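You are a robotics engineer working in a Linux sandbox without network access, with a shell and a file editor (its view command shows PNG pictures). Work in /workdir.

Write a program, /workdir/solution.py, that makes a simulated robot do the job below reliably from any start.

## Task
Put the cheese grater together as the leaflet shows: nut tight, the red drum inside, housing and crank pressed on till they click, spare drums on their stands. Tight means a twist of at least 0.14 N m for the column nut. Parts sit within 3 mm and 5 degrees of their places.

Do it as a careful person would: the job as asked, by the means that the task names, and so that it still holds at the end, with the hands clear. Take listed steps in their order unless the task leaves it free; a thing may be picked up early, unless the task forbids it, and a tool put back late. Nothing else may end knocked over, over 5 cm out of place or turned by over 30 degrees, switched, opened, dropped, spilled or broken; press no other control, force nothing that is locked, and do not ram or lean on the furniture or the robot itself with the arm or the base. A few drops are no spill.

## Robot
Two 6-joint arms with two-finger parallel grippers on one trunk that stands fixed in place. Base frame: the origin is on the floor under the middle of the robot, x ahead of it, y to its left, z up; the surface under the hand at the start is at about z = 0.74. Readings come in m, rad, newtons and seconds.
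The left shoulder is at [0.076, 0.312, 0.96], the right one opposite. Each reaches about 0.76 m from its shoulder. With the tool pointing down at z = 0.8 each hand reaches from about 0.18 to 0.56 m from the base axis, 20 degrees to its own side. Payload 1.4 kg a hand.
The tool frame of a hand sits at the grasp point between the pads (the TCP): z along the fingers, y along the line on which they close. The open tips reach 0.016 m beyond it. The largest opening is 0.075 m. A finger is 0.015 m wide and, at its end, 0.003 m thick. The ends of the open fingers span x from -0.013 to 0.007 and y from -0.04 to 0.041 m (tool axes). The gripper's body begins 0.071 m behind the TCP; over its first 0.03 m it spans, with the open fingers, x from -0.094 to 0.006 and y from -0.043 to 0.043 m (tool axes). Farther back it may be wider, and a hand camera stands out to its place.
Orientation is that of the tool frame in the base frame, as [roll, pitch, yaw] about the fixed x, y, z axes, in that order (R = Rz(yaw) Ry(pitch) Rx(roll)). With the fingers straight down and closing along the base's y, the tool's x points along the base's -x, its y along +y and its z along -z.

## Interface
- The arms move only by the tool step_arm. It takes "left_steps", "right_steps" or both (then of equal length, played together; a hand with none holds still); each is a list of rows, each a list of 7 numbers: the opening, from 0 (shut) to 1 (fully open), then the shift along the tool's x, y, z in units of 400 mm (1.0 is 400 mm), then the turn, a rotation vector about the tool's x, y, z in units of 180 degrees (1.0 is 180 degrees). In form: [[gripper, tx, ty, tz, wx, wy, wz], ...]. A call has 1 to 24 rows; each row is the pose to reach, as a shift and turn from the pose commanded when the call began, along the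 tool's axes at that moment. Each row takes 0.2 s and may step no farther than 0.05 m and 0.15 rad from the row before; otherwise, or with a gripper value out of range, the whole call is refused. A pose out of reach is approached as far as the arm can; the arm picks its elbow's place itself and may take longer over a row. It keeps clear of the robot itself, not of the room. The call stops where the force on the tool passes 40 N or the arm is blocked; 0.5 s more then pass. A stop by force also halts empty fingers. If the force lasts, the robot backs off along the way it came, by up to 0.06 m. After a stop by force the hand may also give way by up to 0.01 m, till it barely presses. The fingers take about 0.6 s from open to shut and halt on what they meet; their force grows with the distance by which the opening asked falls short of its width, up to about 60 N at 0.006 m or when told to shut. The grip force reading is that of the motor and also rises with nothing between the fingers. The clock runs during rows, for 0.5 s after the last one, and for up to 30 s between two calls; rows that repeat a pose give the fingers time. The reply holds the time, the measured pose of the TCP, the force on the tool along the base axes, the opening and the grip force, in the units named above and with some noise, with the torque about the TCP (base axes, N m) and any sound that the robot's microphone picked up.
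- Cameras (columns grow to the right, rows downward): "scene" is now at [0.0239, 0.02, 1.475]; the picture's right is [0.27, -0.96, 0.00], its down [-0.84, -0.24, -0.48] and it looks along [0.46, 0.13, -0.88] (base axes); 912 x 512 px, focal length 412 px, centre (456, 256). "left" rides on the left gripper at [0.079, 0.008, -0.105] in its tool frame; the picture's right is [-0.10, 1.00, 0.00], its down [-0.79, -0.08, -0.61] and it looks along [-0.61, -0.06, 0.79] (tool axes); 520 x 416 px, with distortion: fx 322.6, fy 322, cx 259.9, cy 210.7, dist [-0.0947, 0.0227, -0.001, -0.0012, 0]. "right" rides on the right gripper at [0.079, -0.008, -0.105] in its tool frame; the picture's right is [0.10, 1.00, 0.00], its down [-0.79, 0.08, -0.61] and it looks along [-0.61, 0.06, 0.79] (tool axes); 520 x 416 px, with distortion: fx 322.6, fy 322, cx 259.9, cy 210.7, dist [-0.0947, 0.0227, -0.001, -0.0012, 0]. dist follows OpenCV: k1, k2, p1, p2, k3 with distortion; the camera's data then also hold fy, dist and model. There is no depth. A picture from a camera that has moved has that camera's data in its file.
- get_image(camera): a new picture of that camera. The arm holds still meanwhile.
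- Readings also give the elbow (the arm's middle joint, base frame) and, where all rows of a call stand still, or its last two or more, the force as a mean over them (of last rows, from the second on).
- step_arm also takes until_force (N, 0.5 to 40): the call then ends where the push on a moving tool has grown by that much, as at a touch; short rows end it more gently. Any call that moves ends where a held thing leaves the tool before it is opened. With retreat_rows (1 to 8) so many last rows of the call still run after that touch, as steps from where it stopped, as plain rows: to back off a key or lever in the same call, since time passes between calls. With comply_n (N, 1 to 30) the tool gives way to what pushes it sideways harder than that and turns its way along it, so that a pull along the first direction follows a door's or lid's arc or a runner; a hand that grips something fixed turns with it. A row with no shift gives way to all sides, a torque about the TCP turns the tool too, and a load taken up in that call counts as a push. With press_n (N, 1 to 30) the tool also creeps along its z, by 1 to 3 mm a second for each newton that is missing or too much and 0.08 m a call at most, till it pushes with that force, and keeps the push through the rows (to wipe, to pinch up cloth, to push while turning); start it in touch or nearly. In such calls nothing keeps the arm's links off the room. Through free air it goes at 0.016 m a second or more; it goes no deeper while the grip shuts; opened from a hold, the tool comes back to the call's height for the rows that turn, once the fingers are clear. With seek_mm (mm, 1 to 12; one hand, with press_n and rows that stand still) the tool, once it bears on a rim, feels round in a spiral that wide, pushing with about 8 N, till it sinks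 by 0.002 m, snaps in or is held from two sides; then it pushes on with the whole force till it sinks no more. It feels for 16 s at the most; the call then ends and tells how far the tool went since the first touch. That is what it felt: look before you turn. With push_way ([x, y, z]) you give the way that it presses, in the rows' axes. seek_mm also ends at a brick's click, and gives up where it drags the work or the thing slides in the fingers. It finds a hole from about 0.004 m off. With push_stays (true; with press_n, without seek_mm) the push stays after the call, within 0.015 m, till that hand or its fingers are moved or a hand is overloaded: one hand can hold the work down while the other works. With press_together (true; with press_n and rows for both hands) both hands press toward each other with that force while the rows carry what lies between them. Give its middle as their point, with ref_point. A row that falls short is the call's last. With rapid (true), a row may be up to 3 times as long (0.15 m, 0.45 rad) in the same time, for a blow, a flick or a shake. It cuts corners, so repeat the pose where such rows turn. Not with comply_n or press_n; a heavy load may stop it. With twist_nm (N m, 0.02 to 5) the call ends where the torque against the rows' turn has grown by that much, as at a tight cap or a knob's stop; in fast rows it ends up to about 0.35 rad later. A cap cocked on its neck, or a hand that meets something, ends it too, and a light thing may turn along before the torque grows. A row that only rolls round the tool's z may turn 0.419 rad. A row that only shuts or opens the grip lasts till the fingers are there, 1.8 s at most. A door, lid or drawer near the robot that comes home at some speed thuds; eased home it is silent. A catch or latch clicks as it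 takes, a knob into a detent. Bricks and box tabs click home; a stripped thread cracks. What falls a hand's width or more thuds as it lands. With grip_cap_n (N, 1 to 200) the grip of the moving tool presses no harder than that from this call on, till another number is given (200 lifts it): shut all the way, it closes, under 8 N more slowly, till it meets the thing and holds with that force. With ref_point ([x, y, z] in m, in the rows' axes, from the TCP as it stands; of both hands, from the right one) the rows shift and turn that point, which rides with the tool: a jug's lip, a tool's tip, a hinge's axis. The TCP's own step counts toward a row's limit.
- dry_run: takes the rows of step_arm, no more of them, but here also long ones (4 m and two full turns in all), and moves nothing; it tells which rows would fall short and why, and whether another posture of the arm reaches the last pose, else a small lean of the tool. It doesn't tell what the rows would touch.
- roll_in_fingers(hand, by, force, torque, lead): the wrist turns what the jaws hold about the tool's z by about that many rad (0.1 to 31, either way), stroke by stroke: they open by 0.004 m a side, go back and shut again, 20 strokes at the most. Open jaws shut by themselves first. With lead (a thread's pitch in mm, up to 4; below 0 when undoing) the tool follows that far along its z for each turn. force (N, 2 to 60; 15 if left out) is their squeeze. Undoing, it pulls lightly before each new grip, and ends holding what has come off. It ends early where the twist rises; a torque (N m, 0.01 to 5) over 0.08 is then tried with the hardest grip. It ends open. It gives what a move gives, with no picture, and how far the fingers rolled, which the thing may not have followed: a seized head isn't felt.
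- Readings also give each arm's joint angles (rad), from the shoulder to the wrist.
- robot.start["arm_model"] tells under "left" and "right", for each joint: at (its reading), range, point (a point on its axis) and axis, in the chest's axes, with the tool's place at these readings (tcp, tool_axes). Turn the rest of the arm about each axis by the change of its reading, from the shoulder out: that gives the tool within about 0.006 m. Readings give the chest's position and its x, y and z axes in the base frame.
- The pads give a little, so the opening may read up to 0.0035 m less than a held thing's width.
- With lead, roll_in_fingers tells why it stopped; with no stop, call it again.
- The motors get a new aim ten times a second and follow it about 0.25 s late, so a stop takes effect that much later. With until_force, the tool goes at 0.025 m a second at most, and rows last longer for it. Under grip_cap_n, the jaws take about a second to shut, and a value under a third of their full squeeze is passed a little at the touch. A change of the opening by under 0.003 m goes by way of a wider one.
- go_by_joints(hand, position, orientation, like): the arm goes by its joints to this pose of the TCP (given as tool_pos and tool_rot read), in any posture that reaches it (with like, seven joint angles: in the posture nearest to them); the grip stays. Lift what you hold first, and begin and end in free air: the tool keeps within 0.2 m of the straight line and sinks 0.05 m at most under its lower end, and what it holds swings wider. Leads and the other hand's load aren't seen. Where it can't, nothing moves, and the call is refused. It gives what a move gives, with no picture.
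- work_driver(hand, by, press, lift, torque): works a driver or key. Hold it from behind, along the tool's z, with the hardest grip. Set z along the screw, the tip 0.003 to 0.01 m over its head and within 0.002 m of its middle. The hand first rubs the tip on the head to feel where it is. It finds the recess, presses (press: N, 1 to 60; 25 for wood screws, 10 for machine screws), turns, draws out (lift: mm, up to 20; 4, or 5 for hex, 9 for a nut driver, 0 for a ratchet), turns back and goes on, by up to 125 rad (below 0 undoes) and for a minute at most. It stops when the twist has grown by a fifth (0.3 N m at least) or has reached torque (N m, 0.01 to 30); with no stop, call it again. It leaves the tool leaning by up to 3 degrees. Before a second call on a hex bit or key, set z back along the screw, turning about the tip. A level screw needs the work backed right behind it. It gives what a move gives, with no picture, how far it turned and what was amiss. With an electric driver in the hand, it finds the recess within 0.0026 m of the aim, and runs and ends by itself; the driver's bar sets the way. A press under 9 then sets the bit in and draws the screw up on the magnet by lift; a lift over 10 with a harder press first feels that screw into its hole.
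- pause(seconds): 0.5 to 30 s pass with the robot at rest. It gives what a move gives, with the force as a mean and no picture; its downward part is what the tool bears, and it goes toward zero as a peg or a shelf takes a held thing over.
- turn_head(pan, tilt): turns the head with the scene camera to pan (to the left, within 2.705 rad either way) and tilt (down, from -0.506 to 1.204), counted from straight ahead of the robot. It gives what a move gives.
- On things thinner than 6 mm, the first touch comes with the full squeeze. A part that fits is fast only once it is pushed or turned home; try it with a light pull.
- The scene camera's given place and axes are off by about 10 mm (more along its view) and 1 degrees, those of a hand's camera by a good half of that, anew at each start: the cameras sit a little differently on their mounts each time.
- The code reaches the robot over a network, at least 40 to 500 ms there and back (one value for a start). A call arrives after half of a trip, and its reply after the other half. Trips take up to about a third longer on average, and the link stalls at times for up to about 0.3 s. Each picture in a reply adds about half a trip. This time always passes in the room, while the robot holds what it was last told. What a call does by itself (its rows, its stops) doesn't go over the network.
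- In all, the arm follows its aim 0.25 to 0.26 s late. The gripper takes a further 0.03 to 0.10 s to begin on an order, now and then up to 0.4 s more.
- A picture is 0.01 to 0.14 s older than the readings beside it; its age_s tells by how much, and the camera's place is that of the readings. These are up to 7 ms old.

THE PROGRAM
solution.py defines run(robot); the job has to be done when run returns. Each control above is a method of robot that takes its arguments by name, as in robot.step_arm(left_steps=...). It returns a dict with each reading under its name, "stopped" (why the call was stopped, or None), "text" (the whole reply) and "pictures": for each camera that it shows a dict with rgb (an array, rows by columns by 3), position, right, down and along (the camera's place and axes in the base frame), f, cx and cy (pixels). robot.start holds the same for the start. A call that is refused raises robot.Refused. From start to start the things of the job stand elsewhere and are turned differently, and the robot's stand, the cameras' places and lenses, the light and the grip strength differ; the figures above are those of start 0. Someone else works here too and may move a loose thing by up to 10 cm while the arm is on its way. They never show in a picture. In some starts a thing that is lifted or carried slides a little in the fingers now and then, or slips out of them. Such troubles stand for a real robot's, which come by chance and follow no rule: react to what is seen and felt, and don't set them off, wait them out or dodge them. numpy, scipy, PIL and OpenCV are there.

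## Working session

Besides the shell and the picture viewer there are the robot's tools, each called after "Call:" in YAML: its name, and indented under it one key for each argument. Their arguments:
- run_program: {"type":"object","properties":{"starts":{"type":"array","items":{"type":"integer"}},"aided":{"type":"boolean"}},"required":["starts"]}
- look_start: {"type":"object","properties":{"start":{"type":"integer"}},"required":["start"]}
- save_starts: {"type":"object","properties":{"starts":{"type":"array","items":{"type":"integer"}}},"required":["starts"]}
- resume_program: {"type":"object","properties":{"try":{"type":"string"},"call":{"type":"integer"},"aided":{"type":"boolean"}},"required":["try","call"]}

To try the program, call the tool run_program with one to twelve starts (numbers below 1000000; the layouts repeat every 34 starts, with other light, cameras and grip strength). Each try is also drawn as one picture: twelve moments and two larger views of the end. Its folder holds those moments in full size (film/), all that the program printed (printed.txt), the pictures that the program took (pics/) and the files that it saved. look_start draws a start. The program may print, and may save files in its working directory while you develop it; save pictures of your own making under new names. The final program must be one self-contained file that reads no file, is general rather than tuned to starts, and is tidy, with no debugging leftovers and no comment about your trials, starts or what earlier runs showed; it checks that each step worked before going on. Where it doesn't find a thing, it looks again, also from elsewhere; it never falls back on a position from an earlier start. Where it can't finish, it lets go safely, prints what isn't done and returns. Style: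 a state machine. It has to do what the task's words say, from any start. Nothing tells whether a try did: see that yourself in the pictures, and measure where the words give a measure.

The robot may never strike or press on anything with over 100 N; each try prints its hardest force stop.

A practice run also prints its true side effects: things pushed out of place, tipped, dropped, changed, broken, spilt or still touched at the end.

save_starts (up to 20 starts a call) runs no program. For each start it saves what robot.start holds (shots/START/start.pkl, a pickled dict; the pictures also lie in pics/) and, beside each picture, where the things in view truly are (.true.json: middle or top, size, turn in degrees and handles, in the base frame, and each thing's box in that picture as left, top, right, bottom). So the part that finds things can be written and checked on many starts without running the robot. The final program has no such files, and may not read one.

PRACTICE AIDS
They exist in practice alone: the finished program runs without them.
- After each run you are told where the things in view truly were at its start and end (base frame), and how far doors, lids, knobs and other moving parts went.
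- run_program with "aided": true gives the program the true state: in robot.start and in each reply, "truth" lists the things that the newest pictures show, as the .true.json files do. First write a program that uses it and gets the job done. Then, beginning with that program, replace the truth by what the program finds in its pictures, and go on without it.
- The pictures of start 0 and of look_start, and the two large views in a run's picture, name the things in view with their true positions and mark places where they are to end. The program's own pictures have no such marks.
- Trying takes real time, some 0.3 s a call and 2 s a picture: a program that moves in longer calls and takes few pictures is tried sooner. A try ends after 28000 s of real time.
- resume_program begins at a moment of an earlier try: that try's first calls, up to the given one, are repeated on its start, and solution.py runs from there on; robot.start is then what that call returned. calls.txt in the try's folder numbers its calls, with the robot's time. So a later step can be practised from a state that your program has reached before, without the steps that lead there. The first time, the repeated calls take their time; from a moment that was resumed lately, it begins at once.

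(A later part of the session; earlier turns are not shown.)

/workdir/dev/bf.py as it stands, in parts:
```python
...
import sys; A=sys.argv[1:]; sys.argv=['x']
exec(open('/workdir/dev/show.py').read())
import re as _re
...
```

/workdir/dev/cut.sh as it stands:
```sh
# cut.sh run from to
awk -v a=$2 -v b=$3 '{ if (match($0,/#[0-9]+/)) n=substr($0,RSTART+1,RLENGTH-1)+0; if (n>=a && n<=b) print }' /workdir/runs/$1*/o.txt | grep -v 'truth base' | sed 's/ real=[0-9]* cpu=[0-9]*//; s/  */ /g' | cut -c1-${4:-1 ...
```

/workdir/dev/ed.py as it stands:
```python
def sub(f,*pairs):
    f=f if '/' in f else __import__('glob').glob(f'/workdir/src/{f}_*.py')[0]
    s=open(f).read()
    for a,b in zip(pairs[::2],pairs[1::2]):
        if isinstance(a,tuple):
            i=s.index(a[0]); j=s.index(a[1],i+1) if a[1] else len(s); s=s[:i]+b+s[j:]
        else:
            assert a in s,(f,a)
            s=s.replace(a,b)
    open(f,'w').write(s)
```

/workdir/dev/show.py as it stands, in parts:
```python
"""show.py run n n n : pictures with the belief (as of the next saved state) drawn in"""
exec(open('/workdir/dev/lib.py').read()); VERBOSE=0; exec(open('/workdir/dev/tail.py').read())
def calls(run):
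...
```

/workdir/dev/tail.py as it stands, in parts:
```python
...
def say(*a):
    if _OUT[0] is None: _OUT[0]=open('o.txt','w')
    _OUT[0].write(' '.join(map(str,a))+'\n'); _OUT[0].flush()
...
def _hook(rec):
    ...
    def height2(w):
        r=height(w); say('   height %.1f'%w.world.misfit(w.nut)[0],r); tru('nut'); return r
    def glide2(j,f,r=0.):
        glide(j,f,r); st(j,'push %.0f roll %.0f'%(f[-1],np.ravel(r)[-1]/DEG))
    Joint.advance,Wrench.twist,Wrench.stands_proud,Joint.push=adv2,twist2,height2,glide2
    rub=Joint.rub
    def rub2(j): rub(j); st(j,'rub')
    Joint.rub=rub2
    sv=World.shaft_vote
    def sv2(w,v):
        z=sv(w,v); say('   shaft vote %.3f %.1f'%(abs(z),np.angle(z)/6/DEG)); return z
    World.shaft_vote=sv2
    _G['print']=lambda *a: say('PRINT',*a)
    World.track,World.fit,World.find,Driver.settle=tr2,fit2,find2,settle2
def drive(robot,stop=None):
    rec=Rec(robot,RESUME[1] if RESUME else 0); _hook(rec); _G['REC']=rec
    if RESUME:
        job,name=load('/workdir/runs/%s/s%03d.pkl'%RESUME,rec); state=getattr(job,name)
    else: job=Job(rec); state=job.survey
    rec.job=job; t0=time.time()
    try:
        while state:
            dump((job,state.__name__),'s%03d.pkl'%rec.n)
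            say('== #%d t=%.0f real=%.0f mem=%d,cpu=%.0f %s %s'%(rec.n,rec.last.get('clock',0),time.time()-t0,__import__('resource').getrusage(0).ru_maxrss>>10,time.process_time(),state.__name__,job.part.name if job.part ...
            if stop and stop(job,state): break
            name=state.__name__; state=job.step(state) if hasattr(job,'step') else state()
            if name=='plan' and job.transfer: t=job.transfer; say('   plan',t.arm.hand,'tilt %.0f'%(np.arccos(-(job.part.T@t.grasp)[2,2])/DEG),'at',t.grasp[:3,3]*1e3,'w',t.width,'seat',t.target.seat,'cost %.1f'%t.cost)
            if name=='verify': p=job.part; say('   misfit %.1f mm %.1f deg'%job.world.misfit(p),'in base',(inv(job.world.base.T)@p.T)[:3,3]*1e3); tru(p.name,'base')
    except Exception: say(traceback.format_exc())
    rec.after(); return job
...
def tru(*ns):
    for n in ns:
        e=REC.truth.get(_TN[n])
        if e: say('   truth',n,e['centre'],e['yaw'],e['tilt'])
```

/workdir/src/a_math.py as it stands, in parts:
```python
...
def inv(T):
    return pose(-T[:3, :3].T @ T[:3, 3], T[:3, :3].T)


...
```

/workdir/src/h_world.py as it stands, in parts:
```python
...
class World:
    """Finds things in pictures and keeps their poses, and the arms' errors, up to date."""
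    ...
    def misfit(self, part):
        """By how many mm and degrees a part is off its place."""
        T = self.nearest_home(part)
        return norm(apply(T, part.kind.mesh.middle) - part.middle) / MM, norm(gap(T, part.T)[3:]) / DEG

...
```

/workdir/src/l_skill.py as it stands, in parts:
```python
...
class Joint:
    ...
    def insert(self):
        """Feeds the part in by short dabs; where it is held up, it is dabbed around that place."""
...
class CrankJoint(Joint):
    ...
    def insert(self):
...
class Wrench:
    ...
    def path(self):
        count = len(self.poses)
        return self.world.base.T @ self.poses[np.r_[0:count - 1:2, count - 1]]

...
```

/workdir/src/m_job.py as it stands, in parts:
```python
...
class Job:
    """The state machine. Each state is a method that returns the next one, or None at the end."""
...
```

Call:
run_program:
  starts: [71,42,78,79,50,54,89,56,99,129]
  aided: true

```text
start 71: the program ran to its end; ended at 821 s after 334 calls; force stops 0; side effects: none; picture: runs/033_start71/film.png
truly, at the start (base frame, m): grater column middle [0.285, -0.411, 0.795], turned -93.0 degrees; coarse drum middle [0.307, 0.232, 0.784], turned 25.0 degrees; fine drum middle [0.298, 0.379, 0.802], turned -46.0 degrees; medium drum middle [0.489, 0.251, 0.802], turned 16.0 degrees; feed chute middle [0.454, -0.257, 0.779], turned 64.0 degrees; food pusher middle [0.262, 0.079, 0.793], turned -164.0 degrees; catch cup middle [0.446, 0.432, 0.778], turned -72.0 degrees; column nut middle [0.303, -0.006, 0.761], turned 135.0 degrees; grater housing middle [0.438, -0.376, 0.801], turned -4.0 degrees; grater crank middle [0.299, -0.216, 0.763], turned 0.0 degrees; grater board middle [0.397, 0.012, 0.759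], turned -90.0 degrees; grater base middle [0.452, 0.012, 0.768], turned -90.0 degrees
truly, at the end (base frame, m): grater column middle [0.459, -0.043, 0.809], turned -90.0 degrees; coarse drum middle [0.418, -0.048, 0.883], turned 180.0 degrees; fine drum middle [0.496, 0.107, 0.816], turned 117.0 degrees; medium drum middle [0.497, 0.037, 0.816], turned -7.0 degrees; feed chute middle [0.418, -0.043, 0.946], turned 90.0 degrees; food pusher middle [0.418, -0.043, 0.955], turned 89.0 degrees; catch cup middle [0.418, 0.035, 0.792], turned -89.0 degrees; column nut middle [0.5, -0.043, 0.781], turned -105.0 degrees; grater housing middle [0.418, -0.046, 0.881], turned -90.0 degrees; grater crank middle [0.421, -0.112, 0.857], turned -5.0 degrees; green napkin middle [0.35, 0.683, 0.76], its own corners [[0.371, 0.668, 0.74], [0.333, 0.562, 0.741], [0.396, 0.643, 0.751], [0.332, 0.827, 0.741]], 18% lying open

start 42: the program ran to its end; ended at 729 s after 338 calls; force stops 0; side effects: none; picture: runs/033_start42/film.png
truly, at the start (base frame, m): grater column middle [0.206, -0.197, 0.795], turned 1.0 degrees; coarse drum middle [0.257, 0.132, 0.784], turned 78.0 degrees; fine drum middle [0.335, 0.2, 0.802], turned -87.0 degrees; medium drum middle [0.456, 0.133, 0.802], turned -7.0 degrees; feed chute middle [0.225, -0.514, 0.779], turned 51.0 degrees; food pusher middle [0.362, 0.133, 0.793], turned 176.0 degrees; catch cup middle [0.383, 0.317, 0.778], turned 159.0 degrees; column nut middle [0.338, -0.346, 0.761], turned -56.0 degrees; grater housing middle [0.432, -0.488, 0.801], turned -164.0 degrees; grater crank middle [0.249, -0.316, 0.763], turned 0.0 degrees; grater board middle [0.347, -0.088, 0.759], turned -90.0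 degrees; green napkin middle [0.299, 0.583, 0.76], its own corners [[0.321, 0.568, 0.74], [0.283, 0.462, 0.741], [0.346, 0.543, 0.751], [0.282, 0.727, 0.741]], 18% lying open; grater base middle [0.402, -0.088, 0.768], turned -90.0 degrees; red striped towel middle [0.555, 0.532, 0.759], its own corners [[0.53, 0.619, 0.753], [0.464, 0.499, 0.741], [0.542, 0.423, 0.742], [0.728, 0.571, 0.742]], 31% lying open; grater leaflet middle [0.704, -0.166, 0.873], turned -71.0 degrees
truly, at the end (base frame, m): grater column middle [0.406, -0.143, 0.809], turned -90.0 degrees; coarse drum middle [0.365, -0.147, 0.883], turned 179.0 degrees; fine drum middle [0.444, 0.009, 0.816], turned -103.0 degrees; medium drum middle [0.445, -0.062, 0.816], turned -85.0 degrees; feed chute middle [0.366, -0.142, 0.946], turned 89.0 degrees; food pusher middle [0.365, -0.142, 0.955], turned 88.0 degrees; catch cup middle [0.366, -0.064, 0.793], turned 150.0 degrees; column nut middle [0.447, -0.142, 0.781], turned 48.0 degrees; grater housing middle [0.365, -0.145, 0.881], turned -91.0 degrees; grater crank middle [0.368, -0.211, 0.857], turned -5.0 degrees; green napkin middle [0.299, 0.583, 0.76], its own corners [[0.321, 0.568, 0.74], [0.283, 0.462, 0.741], [0.346, 0.543, 0.751], [0.282, 0.727, 0.741]], 18% lying open

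start 78: the program ran to its end; ended at 717 s after 338 calls; force stops 0; side effects: gr cup is still touched; picture: runs/033_start78/film.png
truly, at the start (base frame, m): grater column middle [0.426, -0.202, 0.795], turned 104.0 degrees; coarse drum middle [0.307, 0.232, 0.784], turned 72.0 degrees; fine drum middle [0.408, 0.254, 0.802], turned 11.0 degrees; medium drum middle [0.507, 0.294, 0.802], turned -48.0 degrees; feed chute middle [0.234, -0.093, 0.779], turned 25.0 degrees; food pusher middle [0.294, 0.345, 0.793], turned 144.0 degrees; catch cup middle [0.394, 0.426, 0.778], turned -131.0 degrees; column nut middle [0.339, 0.052, 0.761], turned 161.0 degrees; grater housing middle [0.469, -0.362, 0.801], turned 23.0 degrees; grater crank middle [0.3, -0.216, 0.763], turned 0.0 degrees; grater board middle [0.397, 0.012, 0.759], turned -90.0 degrees; grater base middle [0.452, 0.012, 0.768], turned -90.0 degrees; grater leaflet middle [0.686, 0.046, 0.873], turned -93.0 degrees
truly, at the end (base frame, m): grater column middle [0.458, -0.043, 0.809], turned -90.0 degrees; coarse drum middle [0.417, -0.048, 0.883], turned 180.0 degrees; fine drum middle [0.496, 0.107, 0.816], turned 179.0 degrees; medium drum middle [0.496, 0.038, 0.816], turned -81.0 degrees; feed chute middle [0.417, -0.043, 0.946], turned -90.0 degrees; food pusher middle [0.417, -0.043, 0.955], turned 89.0 degrees; catch cup middle [0.379, 0.218, 0.81], turned -126.0 degrees; grater housing middle [0.417, -0.046, 0.881], turned -90.0 degrees; grater crank middle [0.42, -0.112, 0.857], turned -5.0 degrees; grater board middle [0.397, 0.012, 0.759], turned -90.0 degrees; grater base middle [0.452, 0.012, 0.768], turned -90.0 degrees; grater leaflet middle [0.686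, 0.046, 0.873], turned -93.0 degrees

start 79: the program ran to its end; ended at 855 s after 380 calls; force stops 0; side effects: none; picture: runs/033_start79/film.png
truly, at the start (base frame, m): grater column middle [0.371, -0.162, 0.795], turned 87.0 degrees; coarse drum middle [0.407, 0.182, 0.784], turned 130.0 degrees; fine drum middle [0.421, -0.006, 0.802], turned 175.0 degrees; medium drum middle [0.412, 0.429, 0.795], turned 121.0 degrees; feed chute middle [0.429, -0.446, 0.779], turned -18.0 degrees; food pusher middle [0.376, 0.279, 0.793], turned 58.0 degrees; catch cup middle [0.615, 0.36, 0.778], turned -61.0 degrees; column nut middle [0.342, -0.094, 0.761], turned 64.0 degrees; grater crank middle [0.399, -0.266, 0.763], turned 0.0 degrees; green napkin middle [0.45, 0.633, 0.76], its own corners [[0.471, 0.618, 0.74], [0.433, 0.512, 0.741], [0.496, 0.593, 0.751], [0.432, 0.776, 0.741]], 18% lying open; grater board middle [0.497, -0.038, 0.759], turned -90.0 degrees; grater base middle [0.552, -0.038, 0.768], turned -90.0 degrees
truly, at the end (base frame, m): grater column middle [0.555, -0.093, 0.809], turned -90.0 degrees; coarse drum middle [0.514, -0.097, 0.883], turned 180.0 degrees; fine drum middle [0.594, 0.058, 0.816], turned 173.0 degrees; medium drum middle [0.595, -0.013, 0.816], turned 76.0 degrees; feed chute middle [0.514, -0.093, 0.946], turned 90.0 degrees; food pusher middle [0.514, -0.093, 0.955], turned 90.0 degrees; catch cup middle [0.515, -0.014, 0.793], turned -161.0 degrees; column nut middle [0.597, -0.093, 0.781], turned -133.0 degrees; grater housing middle [0.514, -0.096, 0.881], turned -90.0 degrees; grater crank middle [0.515, -0.161, 0.856], turned -15.0 degrees

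start 50: the program ran to its end; ended at 216 s after 65 calls; force stops 0; side effects: none; picture: runs/033_start50/film.png
truly, at the start (base frame, m): grater column middle [0.372, -0.185, 0.795], turned -124.0 degrees; coarse drum middle [0.257, 0.282, 0.784], turned 81.0 degrees; fine drum middle [0.447, 0.462, 0.802], turned 173.0 degrees; medium drum middle [0.262, 0.154, 0.802], turned 19.0 degrees; feed chute middle [0.258, -0.358, 0.779], turned 130.0 degrees; food pusher middle [0.24, 0.527, 0.781], turned 126.0 degrees; catch cup middle [0.454, 0.315, 0.778], turned -161.0 degrees; column nut middle [0.208, -0.263, 0.761], turned -50.0 degrees; grater housing middle [0.253, -0.073, 0.801], turned 28.0 degrees; grater crank middle [0.25, -0.166, 0.763], turned 0.0 degrees; grater base middle [0.402, 0.062, 0.768], turned -90.0 degrees; grater board middle [0.347, 0.062, 0.759], turned -90.0 degrees; grater leaflet middle [0.673, 0.016, 0.873], turned -100.0 degrees
truly, at the end (base frame, m): grater column middle [0.408, 0.007, 0.809], turned -90.0 degrees; coarse drum middle [0.257, 0.282, 0.784], turned 6.0 degrees; fine drum middle [0.447, 0.462, 0.802], turned 173.0 degrees; medium drum middle [0.262, 0.154, 0.802], turned 19.0 degrees; feed chute middle [0.258, -0.358, 0.779], turned 130.0 degrees; food pusher middle [0.24, 0.527, 0.781], turned 126.0 degrees; catch cup middle [0.454, 0.315, 0.778], turned -162.0 degrees; column nut middle [0.208, -0.263, 0.761], turned -51.0 degrees; grater housing middle [0.253, -0.073, 0.801], turned 28.0 degrees; grater crank middle [0.249, -0.166, 0.763], turned 0.0 degrees; red striped towel middle [0.556, 0.681, 0.757], its own corners [[0.526, 0.771, 0.752], [0.462, 0.649, 0.741], [0.541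, 0.574, 0.742], [0.73, 0.722, 0.742]], 31% lying open; green napkin middle [0.299, 0.733, 0.76], its own corners [[0.321, 0.718, 0.74], [0.283, 0.613, 0.741], [0.346, 0.693, 0.751], [0.282, 0.877, 0.741]], 18% lying open

start 54: the program ran to its end; ended at 696 s after 319 calls; force stops 0; side effects: none; picture: runs/033_start54/film.png
truly, at the start (base frame, m): grater column middle [0.426, -0.228, 0.795], turned -104.0 degrees; coarse drum middle [0.307, 0.182, 0.784], turned 81.0 degrees; fine drum middle [0.513, 0.165, 0.802], turned 136.0 degrees; medium drum middle [0.52, 0.291, 0.802], turned 96.0 degrees; feed chute middle [0.304, -0.057, 0.779], turned -157.0 degrees; food pusher middle [0.264, 0.385, 0.793], turned -52.0 degrees; catch cup middle [0.349, 0.332, 0.778], turned -74.0 degrees; column nut middle [0.453, -0.415, 0.761], turned 82.0 degrees; grater housing middle [0.258, -0.374, 0.801], turned 54.0 degrees; grater crank middle [0.299, -0.266, 0.763], turned 0.0 degrees; grater board middle [0.397, -0.038, 0.759], turned -90.0 degrees; grater base middle [0.452, -0.038, 0.768], turned -90.0 degrees
truly, at the end (base frame, m): grater column middle [0.457, -0.093, 0.809], turned -90.0 degrees; coarse drum middle [0.416, -0.097, 0.883], turned 180.0 degrees; fine drum middle [0.496, 0.059, 0.816], turned -19.0 degrees; medium drum middle [0.495, -0.012, 0.816], turned 99.0 degrees; feed chute middle [0.416, -0.092, 0.946], turned 90.0 degrees; food pusher middle [0.416, -0.092, 0.955], turned -91.0 degrees; catch cup middle [0.417, -0.014, 0.792], turned -91.0 degrees; column nut middle [0.498, -0.093, 0.781], turned -126.0 degrees; grater housing middle [0.416, -0.096, 0.881], turned -90.0 degrees; grater crank middle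 [0.421, -0.161, 0.857], turned -3.0 degrees; green napkin middle [0.35, 0.633, 0.76], its own corners [[0.371, 0.618, 0.74], [0.333, 0.512, 0.741], [0.396, 0.593, 0.751], [0.332, 0.777, 0.741]], 18% lying open

start 89: the program ran to its end; ended at 712 s after 318 calls; force stops 0; side effects: none; picture: runs/033_start89/film.png
truly, at the start (base frame, m): grater column middle [0.458, -0.283, 0.795], turned -90.0 degrees; coarse drum middle [0.307, 0.132, 0.784], turned 11.0 degrees; fine drum middle [0.507, 0.19, 0.802], turned -16.0 degrees; medium drum middle [0.274, 0.252, 0.802], turned -107.0 degrees; feed chute middle [0.287, -0.538, 0.775], turned 119.0 degrees; food pusher middle [0.293, -0.063, 0.793], turned -169.0 degrees; catch cup middle [0.459, 0.324, 0.778], turned -147.0 degrees; column nut middle [0.38, 0.118, 0.761], turned 133.0 degrees; grater housing middle [0.471, -0.504, 0.801], turned 105.0 degrees; grater crank middle [0.299, -0.316, 0.763], turned 0.0 degrees; green napkin middle [0.349, 0.583, 0.76], its own corners [[0.371, 0.568, 0.74], [0.333, 0.462, 0.741], [0.396, 0.543, 0.751], [0.332, 0.727, 0.741]], 18% lying open; grater board middle [0.397, -0.088, 0.759], turned -90.0 degrees; grater base middle [0.452, -0.088, 0.768], turned -90.0 degrees; red striped towel middle [0.605, 0.532, 0.759], its own corners [[0.58, 0.619, 0.753], [0.514, 0.499, 0.741], [0.592, 0.423, 0.742], [0.778, 0.571, 0.742]], 31% lying open
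truly, at the end (base frame, m): grater column middle [0.457, -0.143, 0.809], turned -90.0 degrees; coarse drum middle [0.417, -0.147, 0.883], turned 179.0 degrees; fine drum middle [0.496, 0.008, 0.816], turned -37.0 degrees; medium drum middle [0.495, -0.063, 0.816], turned -117.0 degrees; feed chute middle [0.416, -0.142, 0.946], turned 90.0 degrees; food pusher middle [0.416, -0.143, 0.955], turned 90.0 degrees; catch cup middle [0.459, 0.324, 0.778], turned -147.0 degrees; column nut middle [0.498, -0.143, 0.781], turned -53.0 degrees; grater housing middle [0.416, -0.146, 0.881], turned -90.0 degrees; grater crank middle [0.419, -0.211, 0.856], turned -2.0 degrees; grater base middle [0.451, -0.087, 0.768], turned -90.0 degrees; grater board middle [0.397, -0.088, 0.759], turned -90.0 degrees; grater leaflet middle [0.767, -0.067, 0.873], turned -109.0 degrees; green napkin middle [0.349, 0.583, 0.76], its own corners [[0.371, 0.568, 0.74], [0.333, 0.462, 0.741], [0.396, 0.543, 0.751], [0.332, 0.727, 0.741]], 18% lying open

start 56: the program ran to its end; ended at 887 s after 336 calls; force stops 0; side effects: none; picture: runs/033_start56/film.png
truly, at the start (base frame, m): grater column middle [0.458, -0.233, 0.795], turned -90.0 degrees; coarse drum middle [0.307, 0.182, 0.784], turned 54.0 degrees; fine drum middle [0.301, -0.072, 0.802], turned 52.0 degrees; medium drum middle [0.426, 0.254, 0.802], turned -81.0 degrees; feed chute middle [0.26, -0.345, 0.779], turned -76.0 degrees; catch cup middle [0.212, 0.244, 0.772], turned -78.0 degrees; column nut middle [0.271, 0.014, 0.761], turned 163.0 degrees; grater housing middle [0.465, -0.391, 0.801], turned -144.0 degrees; grater crank middle [0.3, -0.266, 0.763], turned 0.0 degrees;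 grater board middle [0.397, -0.038, 0.759], turned -90.0 degrees; grater base middle [0.452, -0.038, 0.768], turned -90.0 degrees
truly, at the end (base frame, m): grater column middle [0.456, -0.093, 0.809], turned -90.0 degrees; coarse drum middle [0.416, -0.097, 0.883], turned 179.0 degrees; fine drum middle [0.496, 0.057, 0.816], turned -65.0 degrees; medium drum middle [0.495, -0.013, 0.816], turned -104.0 degrees; feed chute middle [0.415, -0.092, 0.946], turned 89.0 degrees; food pusher middle [0.415, -0.092, 0.955], turned 89.0 degrees; catch cup middle [0.416, -0.014, 0.792], turned 104.0 degrees; grater housing middle [0.415, -0.095, 0.881], turned -91.0 degrees; grater crank middle [0.419, -0.161, 0.857], turned -4.0 degrees; green napkin middle [0.349, 0.633, 0.76], its own corners [[0.371, 0.618, 0.74], [0.333, 0.513, 0.741], [0.396, 0.593, 0.751], [0.332, 0.777, 0.741]], 18% lying open

start 99: the program ran to its end; ended at 779 s after 349 calls; force stops 0; side effects: none; picture: runs/033_start99/film.png
truly, at the start (base frame, m): grater column middle [0.458, -0.133, 0.795], turned -90.0 degrees; coarse drum middle [0.307, 0.282, 0.784], turned 54.0 degrees; fine drum middle [0.323, 0.005, 0.802], turned 94.0 degrees; medium drum middle [0.32, 0.597, 0.767], turned 176.0 degrees; feed chute middle [0.304, -0.352, 0.779], turned 122.0 degrees; food pusher middle [0.517, 0.551, 0.764], turned -151.0 degrees; catch cup middle [0.518, 0.367, 0.778], turned 31.0 degrees; column nut middle [0.243, -0.238, 0.761], turned 0.0 degrees; grater housing middle [0.497, -0.285, 0.801], turned -173.0 degrees; grater crank middle [0.299, -0.166, 0.763], turned 0.0 degrees; green napkin middle [0.35, 0.733, 0.76], its own corners [[0.371, 0.718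, 0.74], [0.333, 0.612, 0.741], [0.396, 0.693, 0.751], [0.332, 0.877, 0.741]], 18% lying open; grater board middle [0.397, 0.062, 0.759], turned -90.0 degrees; grater base middle [0.452, 0.062, 0.768], turned -90.0 degrees
truly, at the end (base frame, m): grater column middle [0.458, 0.008, 0.809], turned -90.0 degrees; coarse drum middle [0.418, 0.003, 0.883], turned 179.0 degrees; fine drum middle [0.497, 0.159, 0.816], turned 67.0 degrees; medium drum middle [0.496, 0.088, 0.816], turned 108.0 degrees; feed chute middle [0.418, 0.008, 0.946], turned -91.0 degrees; food pusher middle [0.418, 0.008, 0.955], turned 89.0 degrees; catch cup middle [0.418, 0.085, 0.792], turned -13.0 degrees; column nut middle [0.499, 0.007, 0.781], turned 9.0 degrees; grater housing middle [0.417, 0.005, 0.881], turned -91.0 degrees; grater crank middle [0.424, -0.061, 0.857], turned -2.0 degrees; green napkin middle [0.35, 0.733, 0.76], its own corners [[0.371, 0.718, 0.74], [0.333, 0.612, 0.741], [0.396, 0.693, 0.751], [0.332, 0.877, 0.741]], 18% lying open

start 129: the program ran to its end; ended at 1131 s after 552 calls; force stops 0; side effects: none; picture: runs/033_start129/film.png
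truly, at the start (base frame, m): grater column middle [0.558, -0.133, 0.795], turned -90.0 degrees; coarse drum middle [0.407, 0.282, 0.784], turned 41.0 degrees; fine drum middle [0.539, 0.25, 0.802], turned -85.0 degrees; medium drum middle [0.584, 0.447, 0.802], turned 156.0 degrees; feed chute middle [0.464, -0.362, 0.779], turned -36.0 degrees; food pusher middle [0.422, 0.159, 0.793], turned -31.0 degrees; catch cup middle [0.312, 0.242, 0.772], turned 53.0 degrees; column nut middle [0.41, 0.087, 0.761], turned 129.0 degrees; grater housing middle [0.478, -0.256, 0.801], turned 11.0 degrees; grater crank middle [0.399, -0.166, 0.763], turned 0.0 degrees; green napkin middle [0.45, 0.733, 0.76], its own corners [[0.471, 0.718, 0.74], [0.433, 0.612, 0.741], [0.496, 0.693, 0.751], [0.432, 0.876, 0.741]], 18% lying open; grater board middle [0.497, 0.062, 0.759], turned -90.0 degrees; grater base middle [0.552, 0.062, 0.768], turned -90.0 degrees
truly, at the end (base frame, m): grater column middle [0.553, 0.004, 0.809], turned -92.0 degrees; coarse drum middle [0.511, 0.001, 0.883], turned 178.0 degrees; fine drum middle [0.594, 0.154, 0.816], turned -81.0 degrees; medium drum middle [0.594, 0.084, 0.816], turned 179.0 degrees; feed chute middle [0.512, 0.005, 0.946], turned -92.0 degrees; food pusher middle [0.512, 0.005, 0.955], turned -92.0 degrees; catch cup middle [0.514, 0.083, 0.792], turned 48.0 degrees; column nut middle [0.594, 0.002, 0.781], turned 3.0 degrees; grater housing middle [0.512, 0.002, 0.881], turned -92.0 degrees; grater crank middle [0.513, -0.064, 0.857], turned -6.0 degrees
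```

```bash
cd /workdir; python3 dev/sum.py 033 2>&1 | cut -c1-1100; grep -h '== ' runs/033_start71/o.txt | tail -1
```

```text
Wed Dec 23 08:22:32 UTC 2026
#### 033_start129
 #0 | COL#25 r30 (0.0,0.0) d2 | NUT#44 r39 (0.0,0.0) d7 | GRE#320 l30 (0.0,0.0) d1 | BLU#340 l30 (0.0,0.0) d1 | HOU#360 r0* r41 <snap> (0.0,0.0) d2 | RED#400 l20 (0.0,0.0) d6 | CRA#431 r1 <snap> (0.0,0.0) d1 | CHU#464 r39 (0.0,0.0) d4 | PUS#486 l69 (0.0,0.0) d15 | CUP#528 l47 (0.0,0.0) d1 | #548 [#551 The grater is assembled.] t= 1128
#### 033_start42
 #0 | COL#24 r20 (0.0,0.0) d2 | NUT#44 r2 (0.0,0.0) d1 | GRE#128 l10 (0.0,0.0) d1 | BLU#146 l20 (0.0,0.0) d1 | HOU#165 r10 <snap> (0.0,0.0) d2 | RED#189 l30 (0.0,0.0) d6 | CRA#221 r1* r2 <snap> (0.0,0.0) d1 | CHU#271 r18 (0.0,0.0) d1 | PUS#289 r30 (0.0,0.0) d6 | CUP#316 l40 (0.0,0.0) d1 | #334 [#337 The grater is assembled.] t= 728
#### 033_start50
 #0 | COL#25 r1 (0.0,0.0) d2 | NUT#43 l42* [#46 the nut is not where it was.] search [#53 no hand can take the nut to its place.] search l37* [#58 the nut is not where it was.] search [#65 no hand can take the nut to its place.] t= 215
#### 033_start54
 #0 | COL#24 r1 (0.0,0.0) d2 | NUT#46 r0 (0.0,0.0) d1 | GRE#131 l10 (0.0,0.0) d1 | BLU#151 l19 (0.0,0.0) d1 | HOU#168 r10 <snap> (0.0,0.0) d1 | RED#190 l33 (0.0,0.0) d6 | CRA#218 r1 <snap> (0.0,0.0) d1 | CHU#251 r20 (0.0,0.0) d1 | PUS#269 l49 (0.0,0.0) d6 | CUP#292 l40 (0.0,0.0) d2 | #315 [#318 The grater is assembled.] t= 694
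#### 033_start56
 #0 | COL#24 r1 (0.0,0.0) d2 | NUT#44 r3 (0.0,0.0) d1 | GRE#147 l0 (0.0,0.0) d1 | BLU#167 l20 (0.0,0.0) d1 | HOU#184 r20 <snap> (0.0,0.0) d2 | RED#206 l33 (0.0,0.0) d5 | CRA#233 r1 <snap> (0.0,0.0) d1 | CHU#264 r32 (0.0,0.0) d1 | PUS#285 l49 (0.0,0.0) d7 | CUP#309 r27 (0.0,0.0) d1 | #331 [#335 The grater is assembled.] t= 884
#### 033_start71
 #0 | COL#24 r1 (0.0,0.0) d2 | NUT#44 r2 (0.0,0.0) d4 | GRE#140 l1 (0.0,0.0) d1 | BLU#161 l20 (0.0,0.0) d1 | HOU#178 r20 <snap> (0.0,0.0) d2 | RED#203 l29 (0.0,0.0) d5 | CRA#231 r1 <snap> (0.0,0.0) d1 | CHU#264 r21 (0.0,0.0) d1 | PUS#284 r31 (0.0,0.0) d7 | CUP#311 l39 (0.0,0.0) d1 | #330 [#333 The grater is assembled.] t= 818
#### 033_start78
 #0 | COL#25 r0 (0.0,0.0) d4 | NUT#53 r2 (0.0,0.0) d1 | GRE#142 l1 (0.0,0.0) d1 | BLU#161 l20 (0.0,0.0) d1 | HOU#179 r0* r20 <snap> (0.0,0.0) d1 | RED#217 l30 (0.0,0.0) d5 | CRA#244 r2 <snap> (0.0,0.0) d1 | CHU#276 r41 (0.0,0.0) d1 | PUS#295 l41 (0.0,0.0) d5 | CUP#318 l40 [#325 the cup is not seen in the hand.] [#329 the cup is not seen in the hand.] [#332 the cup is not seen in the hand.] [#335 the cup is not seen in the hand.] t= 717
#### 033_start79
 #0 | COL#23 r20 (0.0,0.0) d2 | NUT#42 r29 (0.0,0.0) d1 | GRE#167 search l30 (0.0,0.0) d2 | BLU#190 l50 (0.0,0.0) d2 | HOU#208 r41 <snap> (0.0,0.0) d2 | RED#233 l1* l28 (0.0,0.0) d6 | CRA#278 r2 <snap> (0.0,0.0) d1 | CHU#311 r31 (0.0,0.0) d1 | PUS#330 r70 (0.0,0.0) d6 | CUP#357 l40 (0.0,0.0) d1 | #376 [#379 The grater is assembled.] t= 853
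#### 033_start89
 #0 | COL#24 r0 (0.0,0.0) d2 | NUT#43 r11 (0.0,0.0) d1 | GRE#128 l20 (0.0,0.0) d1 | BLU#147 search r30 (0.0,0.0) d1 | HOU#169 r11 <snap> (0.0,0.0) d1 | RED#193 l30 (0.0,0.0) d6 | CRA#223 r1 <snap> (0.0,0.0) d1 | CHU#258 r27 (0.0,0.0) d1 | PUS#278 r30 [#297 the pusher is not seen at its place.] (12.1,0.5) search [#306 the pusher is not where it was.] search [#311 the pusher is not where it was.] search [#316 the pusher is not where it was.] t= 712
#### 033_start99
 #0 | COL#24 r10 (0.0,0.0) d2 | NUT#42 r14 (0.0,0.0) d2 | GRE#134 l0 (0.0,0.0) d1 | BLU#153 l4* l42 (0.0,0.0) d1 | HOU#187 r22 <snap> (0.0,0.0) d2 | RED#211 l33 (0.0,0.0) d6 | CRA#239 r1 <snap> (0.0,0.0) d1 | CHU#271 r31 (0.0,0.0) d1 | PUS#291 l36* l19 (0.0,0.0) d6 | CUP#328 l40 (0.0,0.0) d1 | #345 [#348 The grater is assembled.] t= 777
== #333 t=818 real=894 mem=186,cpu=120 finish 
```

```bash
cd /workdir; cat > /tmp/p8.py <<'E'
import sys; sys.path.insert(0,'/workdir/dev')
from ed import sub
sub('/workdir/dev/tail.py',("            if name=='verify':","    except Exception"),"","    sv=World.shaft_vote\n","""    ih=Job.is_home
    def ih2(job):
        p=job.part; say('   misfit %.1f mm %.1f deg'%job.world.misfit(p),'in base',(inv(job.world.base.T)@p.T)[:3,3]*1e3); tru(p.name,'base'); return ih(job)
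    Job.is_home=ih2
    sv=World.shaft_vote
""")
E
python3 /tmp/p8.py; bash dev/cut.sh 033_start50 43 58 | cut -c1-150; grep nut runs/033_start50/o.txt | head -3; echo; bash dev/cut.sh 033_start78 322 336 | cut -c1-150; echo;  bash dev/cut.sh 033_start89 284 312 | cut -c1-150
```

```text
 #43 pic scene
 nut True q0.69 n17 s1 d[-0.6 -0. -0.1 0. -0.6 -1.2] err [ 352.6 1015.5 -3.1] tilt 89.5/0
== #43 t=106 real=219 mem=183,cpu=43 inspect nut
 #46 pic left
 find nut False 0.62 
 nut True q0.56 n75 s4 d[ 0.3 -0.3 -1.8 -0.5 -0.4 -0.6] err [378.3 915.7 -3.6] tilt 93.4/0
 find nut True 0.77 err [378.3 915.7 -3.6] tilt 93.4/0
== #46 t=116 real=227 mem=183,cpu=44 plan nut
 plan left tilt 42 at [-6.2 0. 3.1] w 0.028 seat False cost 7.1
== #46 t=116 real=256 mem=183,cpu=62 pick nut
 #48 pic left
 nut False q0.40 n100 s12 d[ 6.2 1.7 -1.1 -0.9 -1.4 0.6] err [378.3 915.7 -3.6] tilt 93.4/0
PRINT Trouble: the nut is not where it was.
== #48 t=139 real=288 mem=183,cpu=62 recover nut
== #48 t=139 real=288 mem=183,cpu=62 search nut
 #51 pic scene
 nut False q0.46 n18 s7 d[ 0.9 -5.5 0.3 0.4 0. 0.1] err [378. 915.2 -3.6] tilt 93.4/0
 nut True q0.69 n18 s3 d[-1.7 -1. -0. 0.8 0. -2. ] err [348.2 925.2 -6.6] tilt 91.7/0
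 find nut True 0.86 err [348.2 925.2 -6.6] tilt 91.7/0
== #51 t=145 real=293 mem=185,cpu=64 inspect nut
 #53 pic left
 nut True q0.54 n82 s7 d[ 0.9 -1. -0.9 5.5 2.8 -0.4] err [347.6 907.8 -8.6] tilt 81.8/0
 find nut True 0.66 err [347.6 907.8 -8.6] tilt 81.8/0
== #53 t=151 real=296 mem=185,cpu=64 plan nut
PRINT Trouble: no hand can take the nut to its place.
== #53 t=151 real=315 mem=185,cpu=83 recover nut
== #53 t=151 real=315 mem=185,cpu=83 search nut
 #56 pic scene
 nut False q0.42 n17 s6 d[ 2.4 4.3 3.4 -0.4 0.3 -0.1] err [347.3 907.7 -8.6] tilt 81.8/0
 nut True q0.64 n18 s3 d[-1.7 -1.9 0.4 -0.4 0.3 1.7] err [345.5 928.1 -6.6] tilt 90.8/0
 find nut True 0.85 err [345.5 928.1 -6.6] tilt 90.8/0
== #56 t=176 real=326 mem=185,cpu=84 inspect nut
 #58 pic left
 find nut False 0.62 
 nut True q0.54 n98 s16 d[ 2.5 -0.6 -7.7 -3.5 -6. 4.2] err [368.1 896.3 -2.1] tilt 93.1/0
 find nut True 0.74 err [368.1 896.3 -2.1] tilt 93.1/0
== #58 t=182 real=331 mem=185,cpu=85 plan nut
 plan left tilt 37 at [-6.9 0.6 3.7] w 0.028 seat False cost 6.6
== #58 t=182 real=349 mem=185,cpu=102 pick nut
     find nut True 0.75 err [ 335.3 1013.1   -6.8] tilt 89.2/0
     nut True q0.69 n17 s1 d[-0.6 -0.  -0.1  0.  -0.6 -1.2] err [ 352.6 1015.5   -3.1] tilt 89.5/0
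== #43 t=106 real=219 mem=183,cpu=43 inspect nut

 #323 pic left
 board False q0.85 n203 s41 d[ 0.1 0.8 -0.7 -0.2 -0.2 0. ] 
 cup True q0.87 n301 s2 d[-0.9 0.3 1.7 -0.2 0.4 0.2] err [ 2.1 -0.8 0.9] tilt 0.2/0
== #325 t=700 real=836 mem=192,cpu=117 carry cup
 #327 pic left
 board False q0.79 n145 s42 d[ 0.3 0.9 -0.2 -0.2 -0.1 0. ] 
 cup True q0.73 n309 s1 d[ 0.1 -0.3 0.7 0.1 -0.2 0. ] err [ 2.4 -0.7 0.9] tilt 0.6/1
 #329 pic left
 cup False q0.71 n308 s49 d[ 1. 0.5 -5.1 1.9 -0.8 1.2] err [-2.5 -5.6 -0.9] tilt 0.5/3
PRINT Trouble: the cup is not seen in the hand.
== #329 t=706 real=844 mem=192,cpu=118 recover cup
 #332 pic left
 board False q0.80 n185 s47 d[-0.5 0.6 0.5 -0.3 -0. -0. ] 
 cup False q0.80 n308 s57 d[ 1.3 0.5 -5. 2.2 -0.9 1.5] err [ 3.5 -1.5 -0.6] tilt 0.6/2
PRINT Trouble: the cup is not seen in the hand.
== #332 t=712 real=849 mem=192,cpu=119 recover cup
 #335 pic left
 board False q0.79 n182 s44 d[-0.5 0.6 0.7 -0.3 -0. -0. ] 
 cup False q0.79 n308 s47 d[ 1.2 0.6 -5. 2.2 -0.8 1.4] err [ 2.7 -1. -1.2] tilt 0.2/3
PRINT Trouble: the cup is not seen in the hand.
== #335 t=714 real=852 mem=192,cpu=119 recover cup

== #284 t=622 real=773 mem=210,cpu=110 carry pusher
 #286 pic right
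 pusher True q0.64 n298 s1 d[ 0.5 1.5 0.6 -0.9 -0. 0.4] err [-4.9 -3.7 1.4] tilt 2.0/1
 #288 pic right
 pusher True q0.62 n299 s1 d[ 0.2 -0.2 0.1 0.2 0.1 0.2] err [-3.1 -3.4 0.5] tilt 0.6/2
== #288 t=628 real=780 mem=210,cpu=111 fit pusher
 #290 pic right
 pusher True q0.74 n309 s1 d[ 0.4 -1.8 -4.1 2.8 0.4 0.2] err [-6.2 -3.3 0.4] tilt 3.0/2
 > to 48 #291 h 48.9 [-1.2 -1. 48.9] [0. 0.1 0.1] F [1.5, 0.9, 1.3] w 0.0204
 > to 37 #292 h 37.2 [-1.3 -1.2 37.2] [-0.1 0.2 0. ] F [1.9, 1.7, 1.8] w 0.0204
 > to 25 #293 h 26.6 [-2.1 -0.8 26.6] [-0.2 0.3 0.2] F [1.8, 2.0, 0.7] w 0.0204
 > to 15 #294 h 15.8 [-2.3 -0.6 15.8] [-0.3 0.3 -0.1] F [1.8, 0.4, 1.6] w 0.0204
 > to 4 #295 h 11.7 [-2. -2.4 11.7] [ 0. -0.5 0.1] F [0.3, 1.8, 1.9] w 0.0204
== #297 t=643 real=798 mem=210,cpu=112 verify pusher
 #298 pic right
 pusher False q0.59 n252 s52 d[ 2.1 -11.5 2.1 1.5 0.1 -0.2] err [-5.8 -4.1 13.1] tilt 0.3/0
 #301 pic right
 pusher False q0.76 n217 s47 d[ 5.6 5.1 9. -0.7 0.5 -0.4] err [-5.8 -4.2 13.1] tilt 0.3/0
 #303 pic right
 pusher False q0.67 n234 s47 d[-1.8 -9.5 6.5 1.7 -0.4 -0.2] err [-5.7 -4.2 13. ] tilt 0.3/0
PRINT Trouble: the pusher is not seen at its place.
 misfit 12.1 mm 0.5 deg in base [ 56.7 -35.6 174.8]
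 truth pusher [0.416, -0.143, 0.955] 90.0 0
== #303 t=655 real=809 mem=210,cpu=115 recover pusher
== #303 t=655 real=809 mem=210,cpu=115 search pusher
 #306 pic scene
 pusher True q0.65 n50 s2 d[ 1.5 -0.7 4.5 5.9 0.6 -2.5] err [ 156.7 -77.4 -187.5] tilt 86.3/0
 find pusher True 0.92 err [ 156.7 -77.4 -187.5] tilt 86.3/0
== #306 t=661 real=817 mem=210,cpu=119 inspect pusher
 #308 pic right
 find pusher False 0.62 
 find pusher False 0.62 
PRINT Trouble: the pusher is not where it was.
== #308 t=670 real=832 mem=210,cpu=126 recover pusher
== #308 t=670 real=832 mem=210,cpu=126 search pusher
 #311 pic scene
 pusher True q0.71 n51 s4 d[ 2.1 10.6 8.8 18.9 1.5 -4.3] err [ 153.2 -77.2 -186.7] tilt 92.8/0
 find pusher True 0.99 err [ 153.2 -77.2 -186.7] tilt 92.8/0
== #311 t=682 real=843 mem=210,cpu=129 inspect pusher
```

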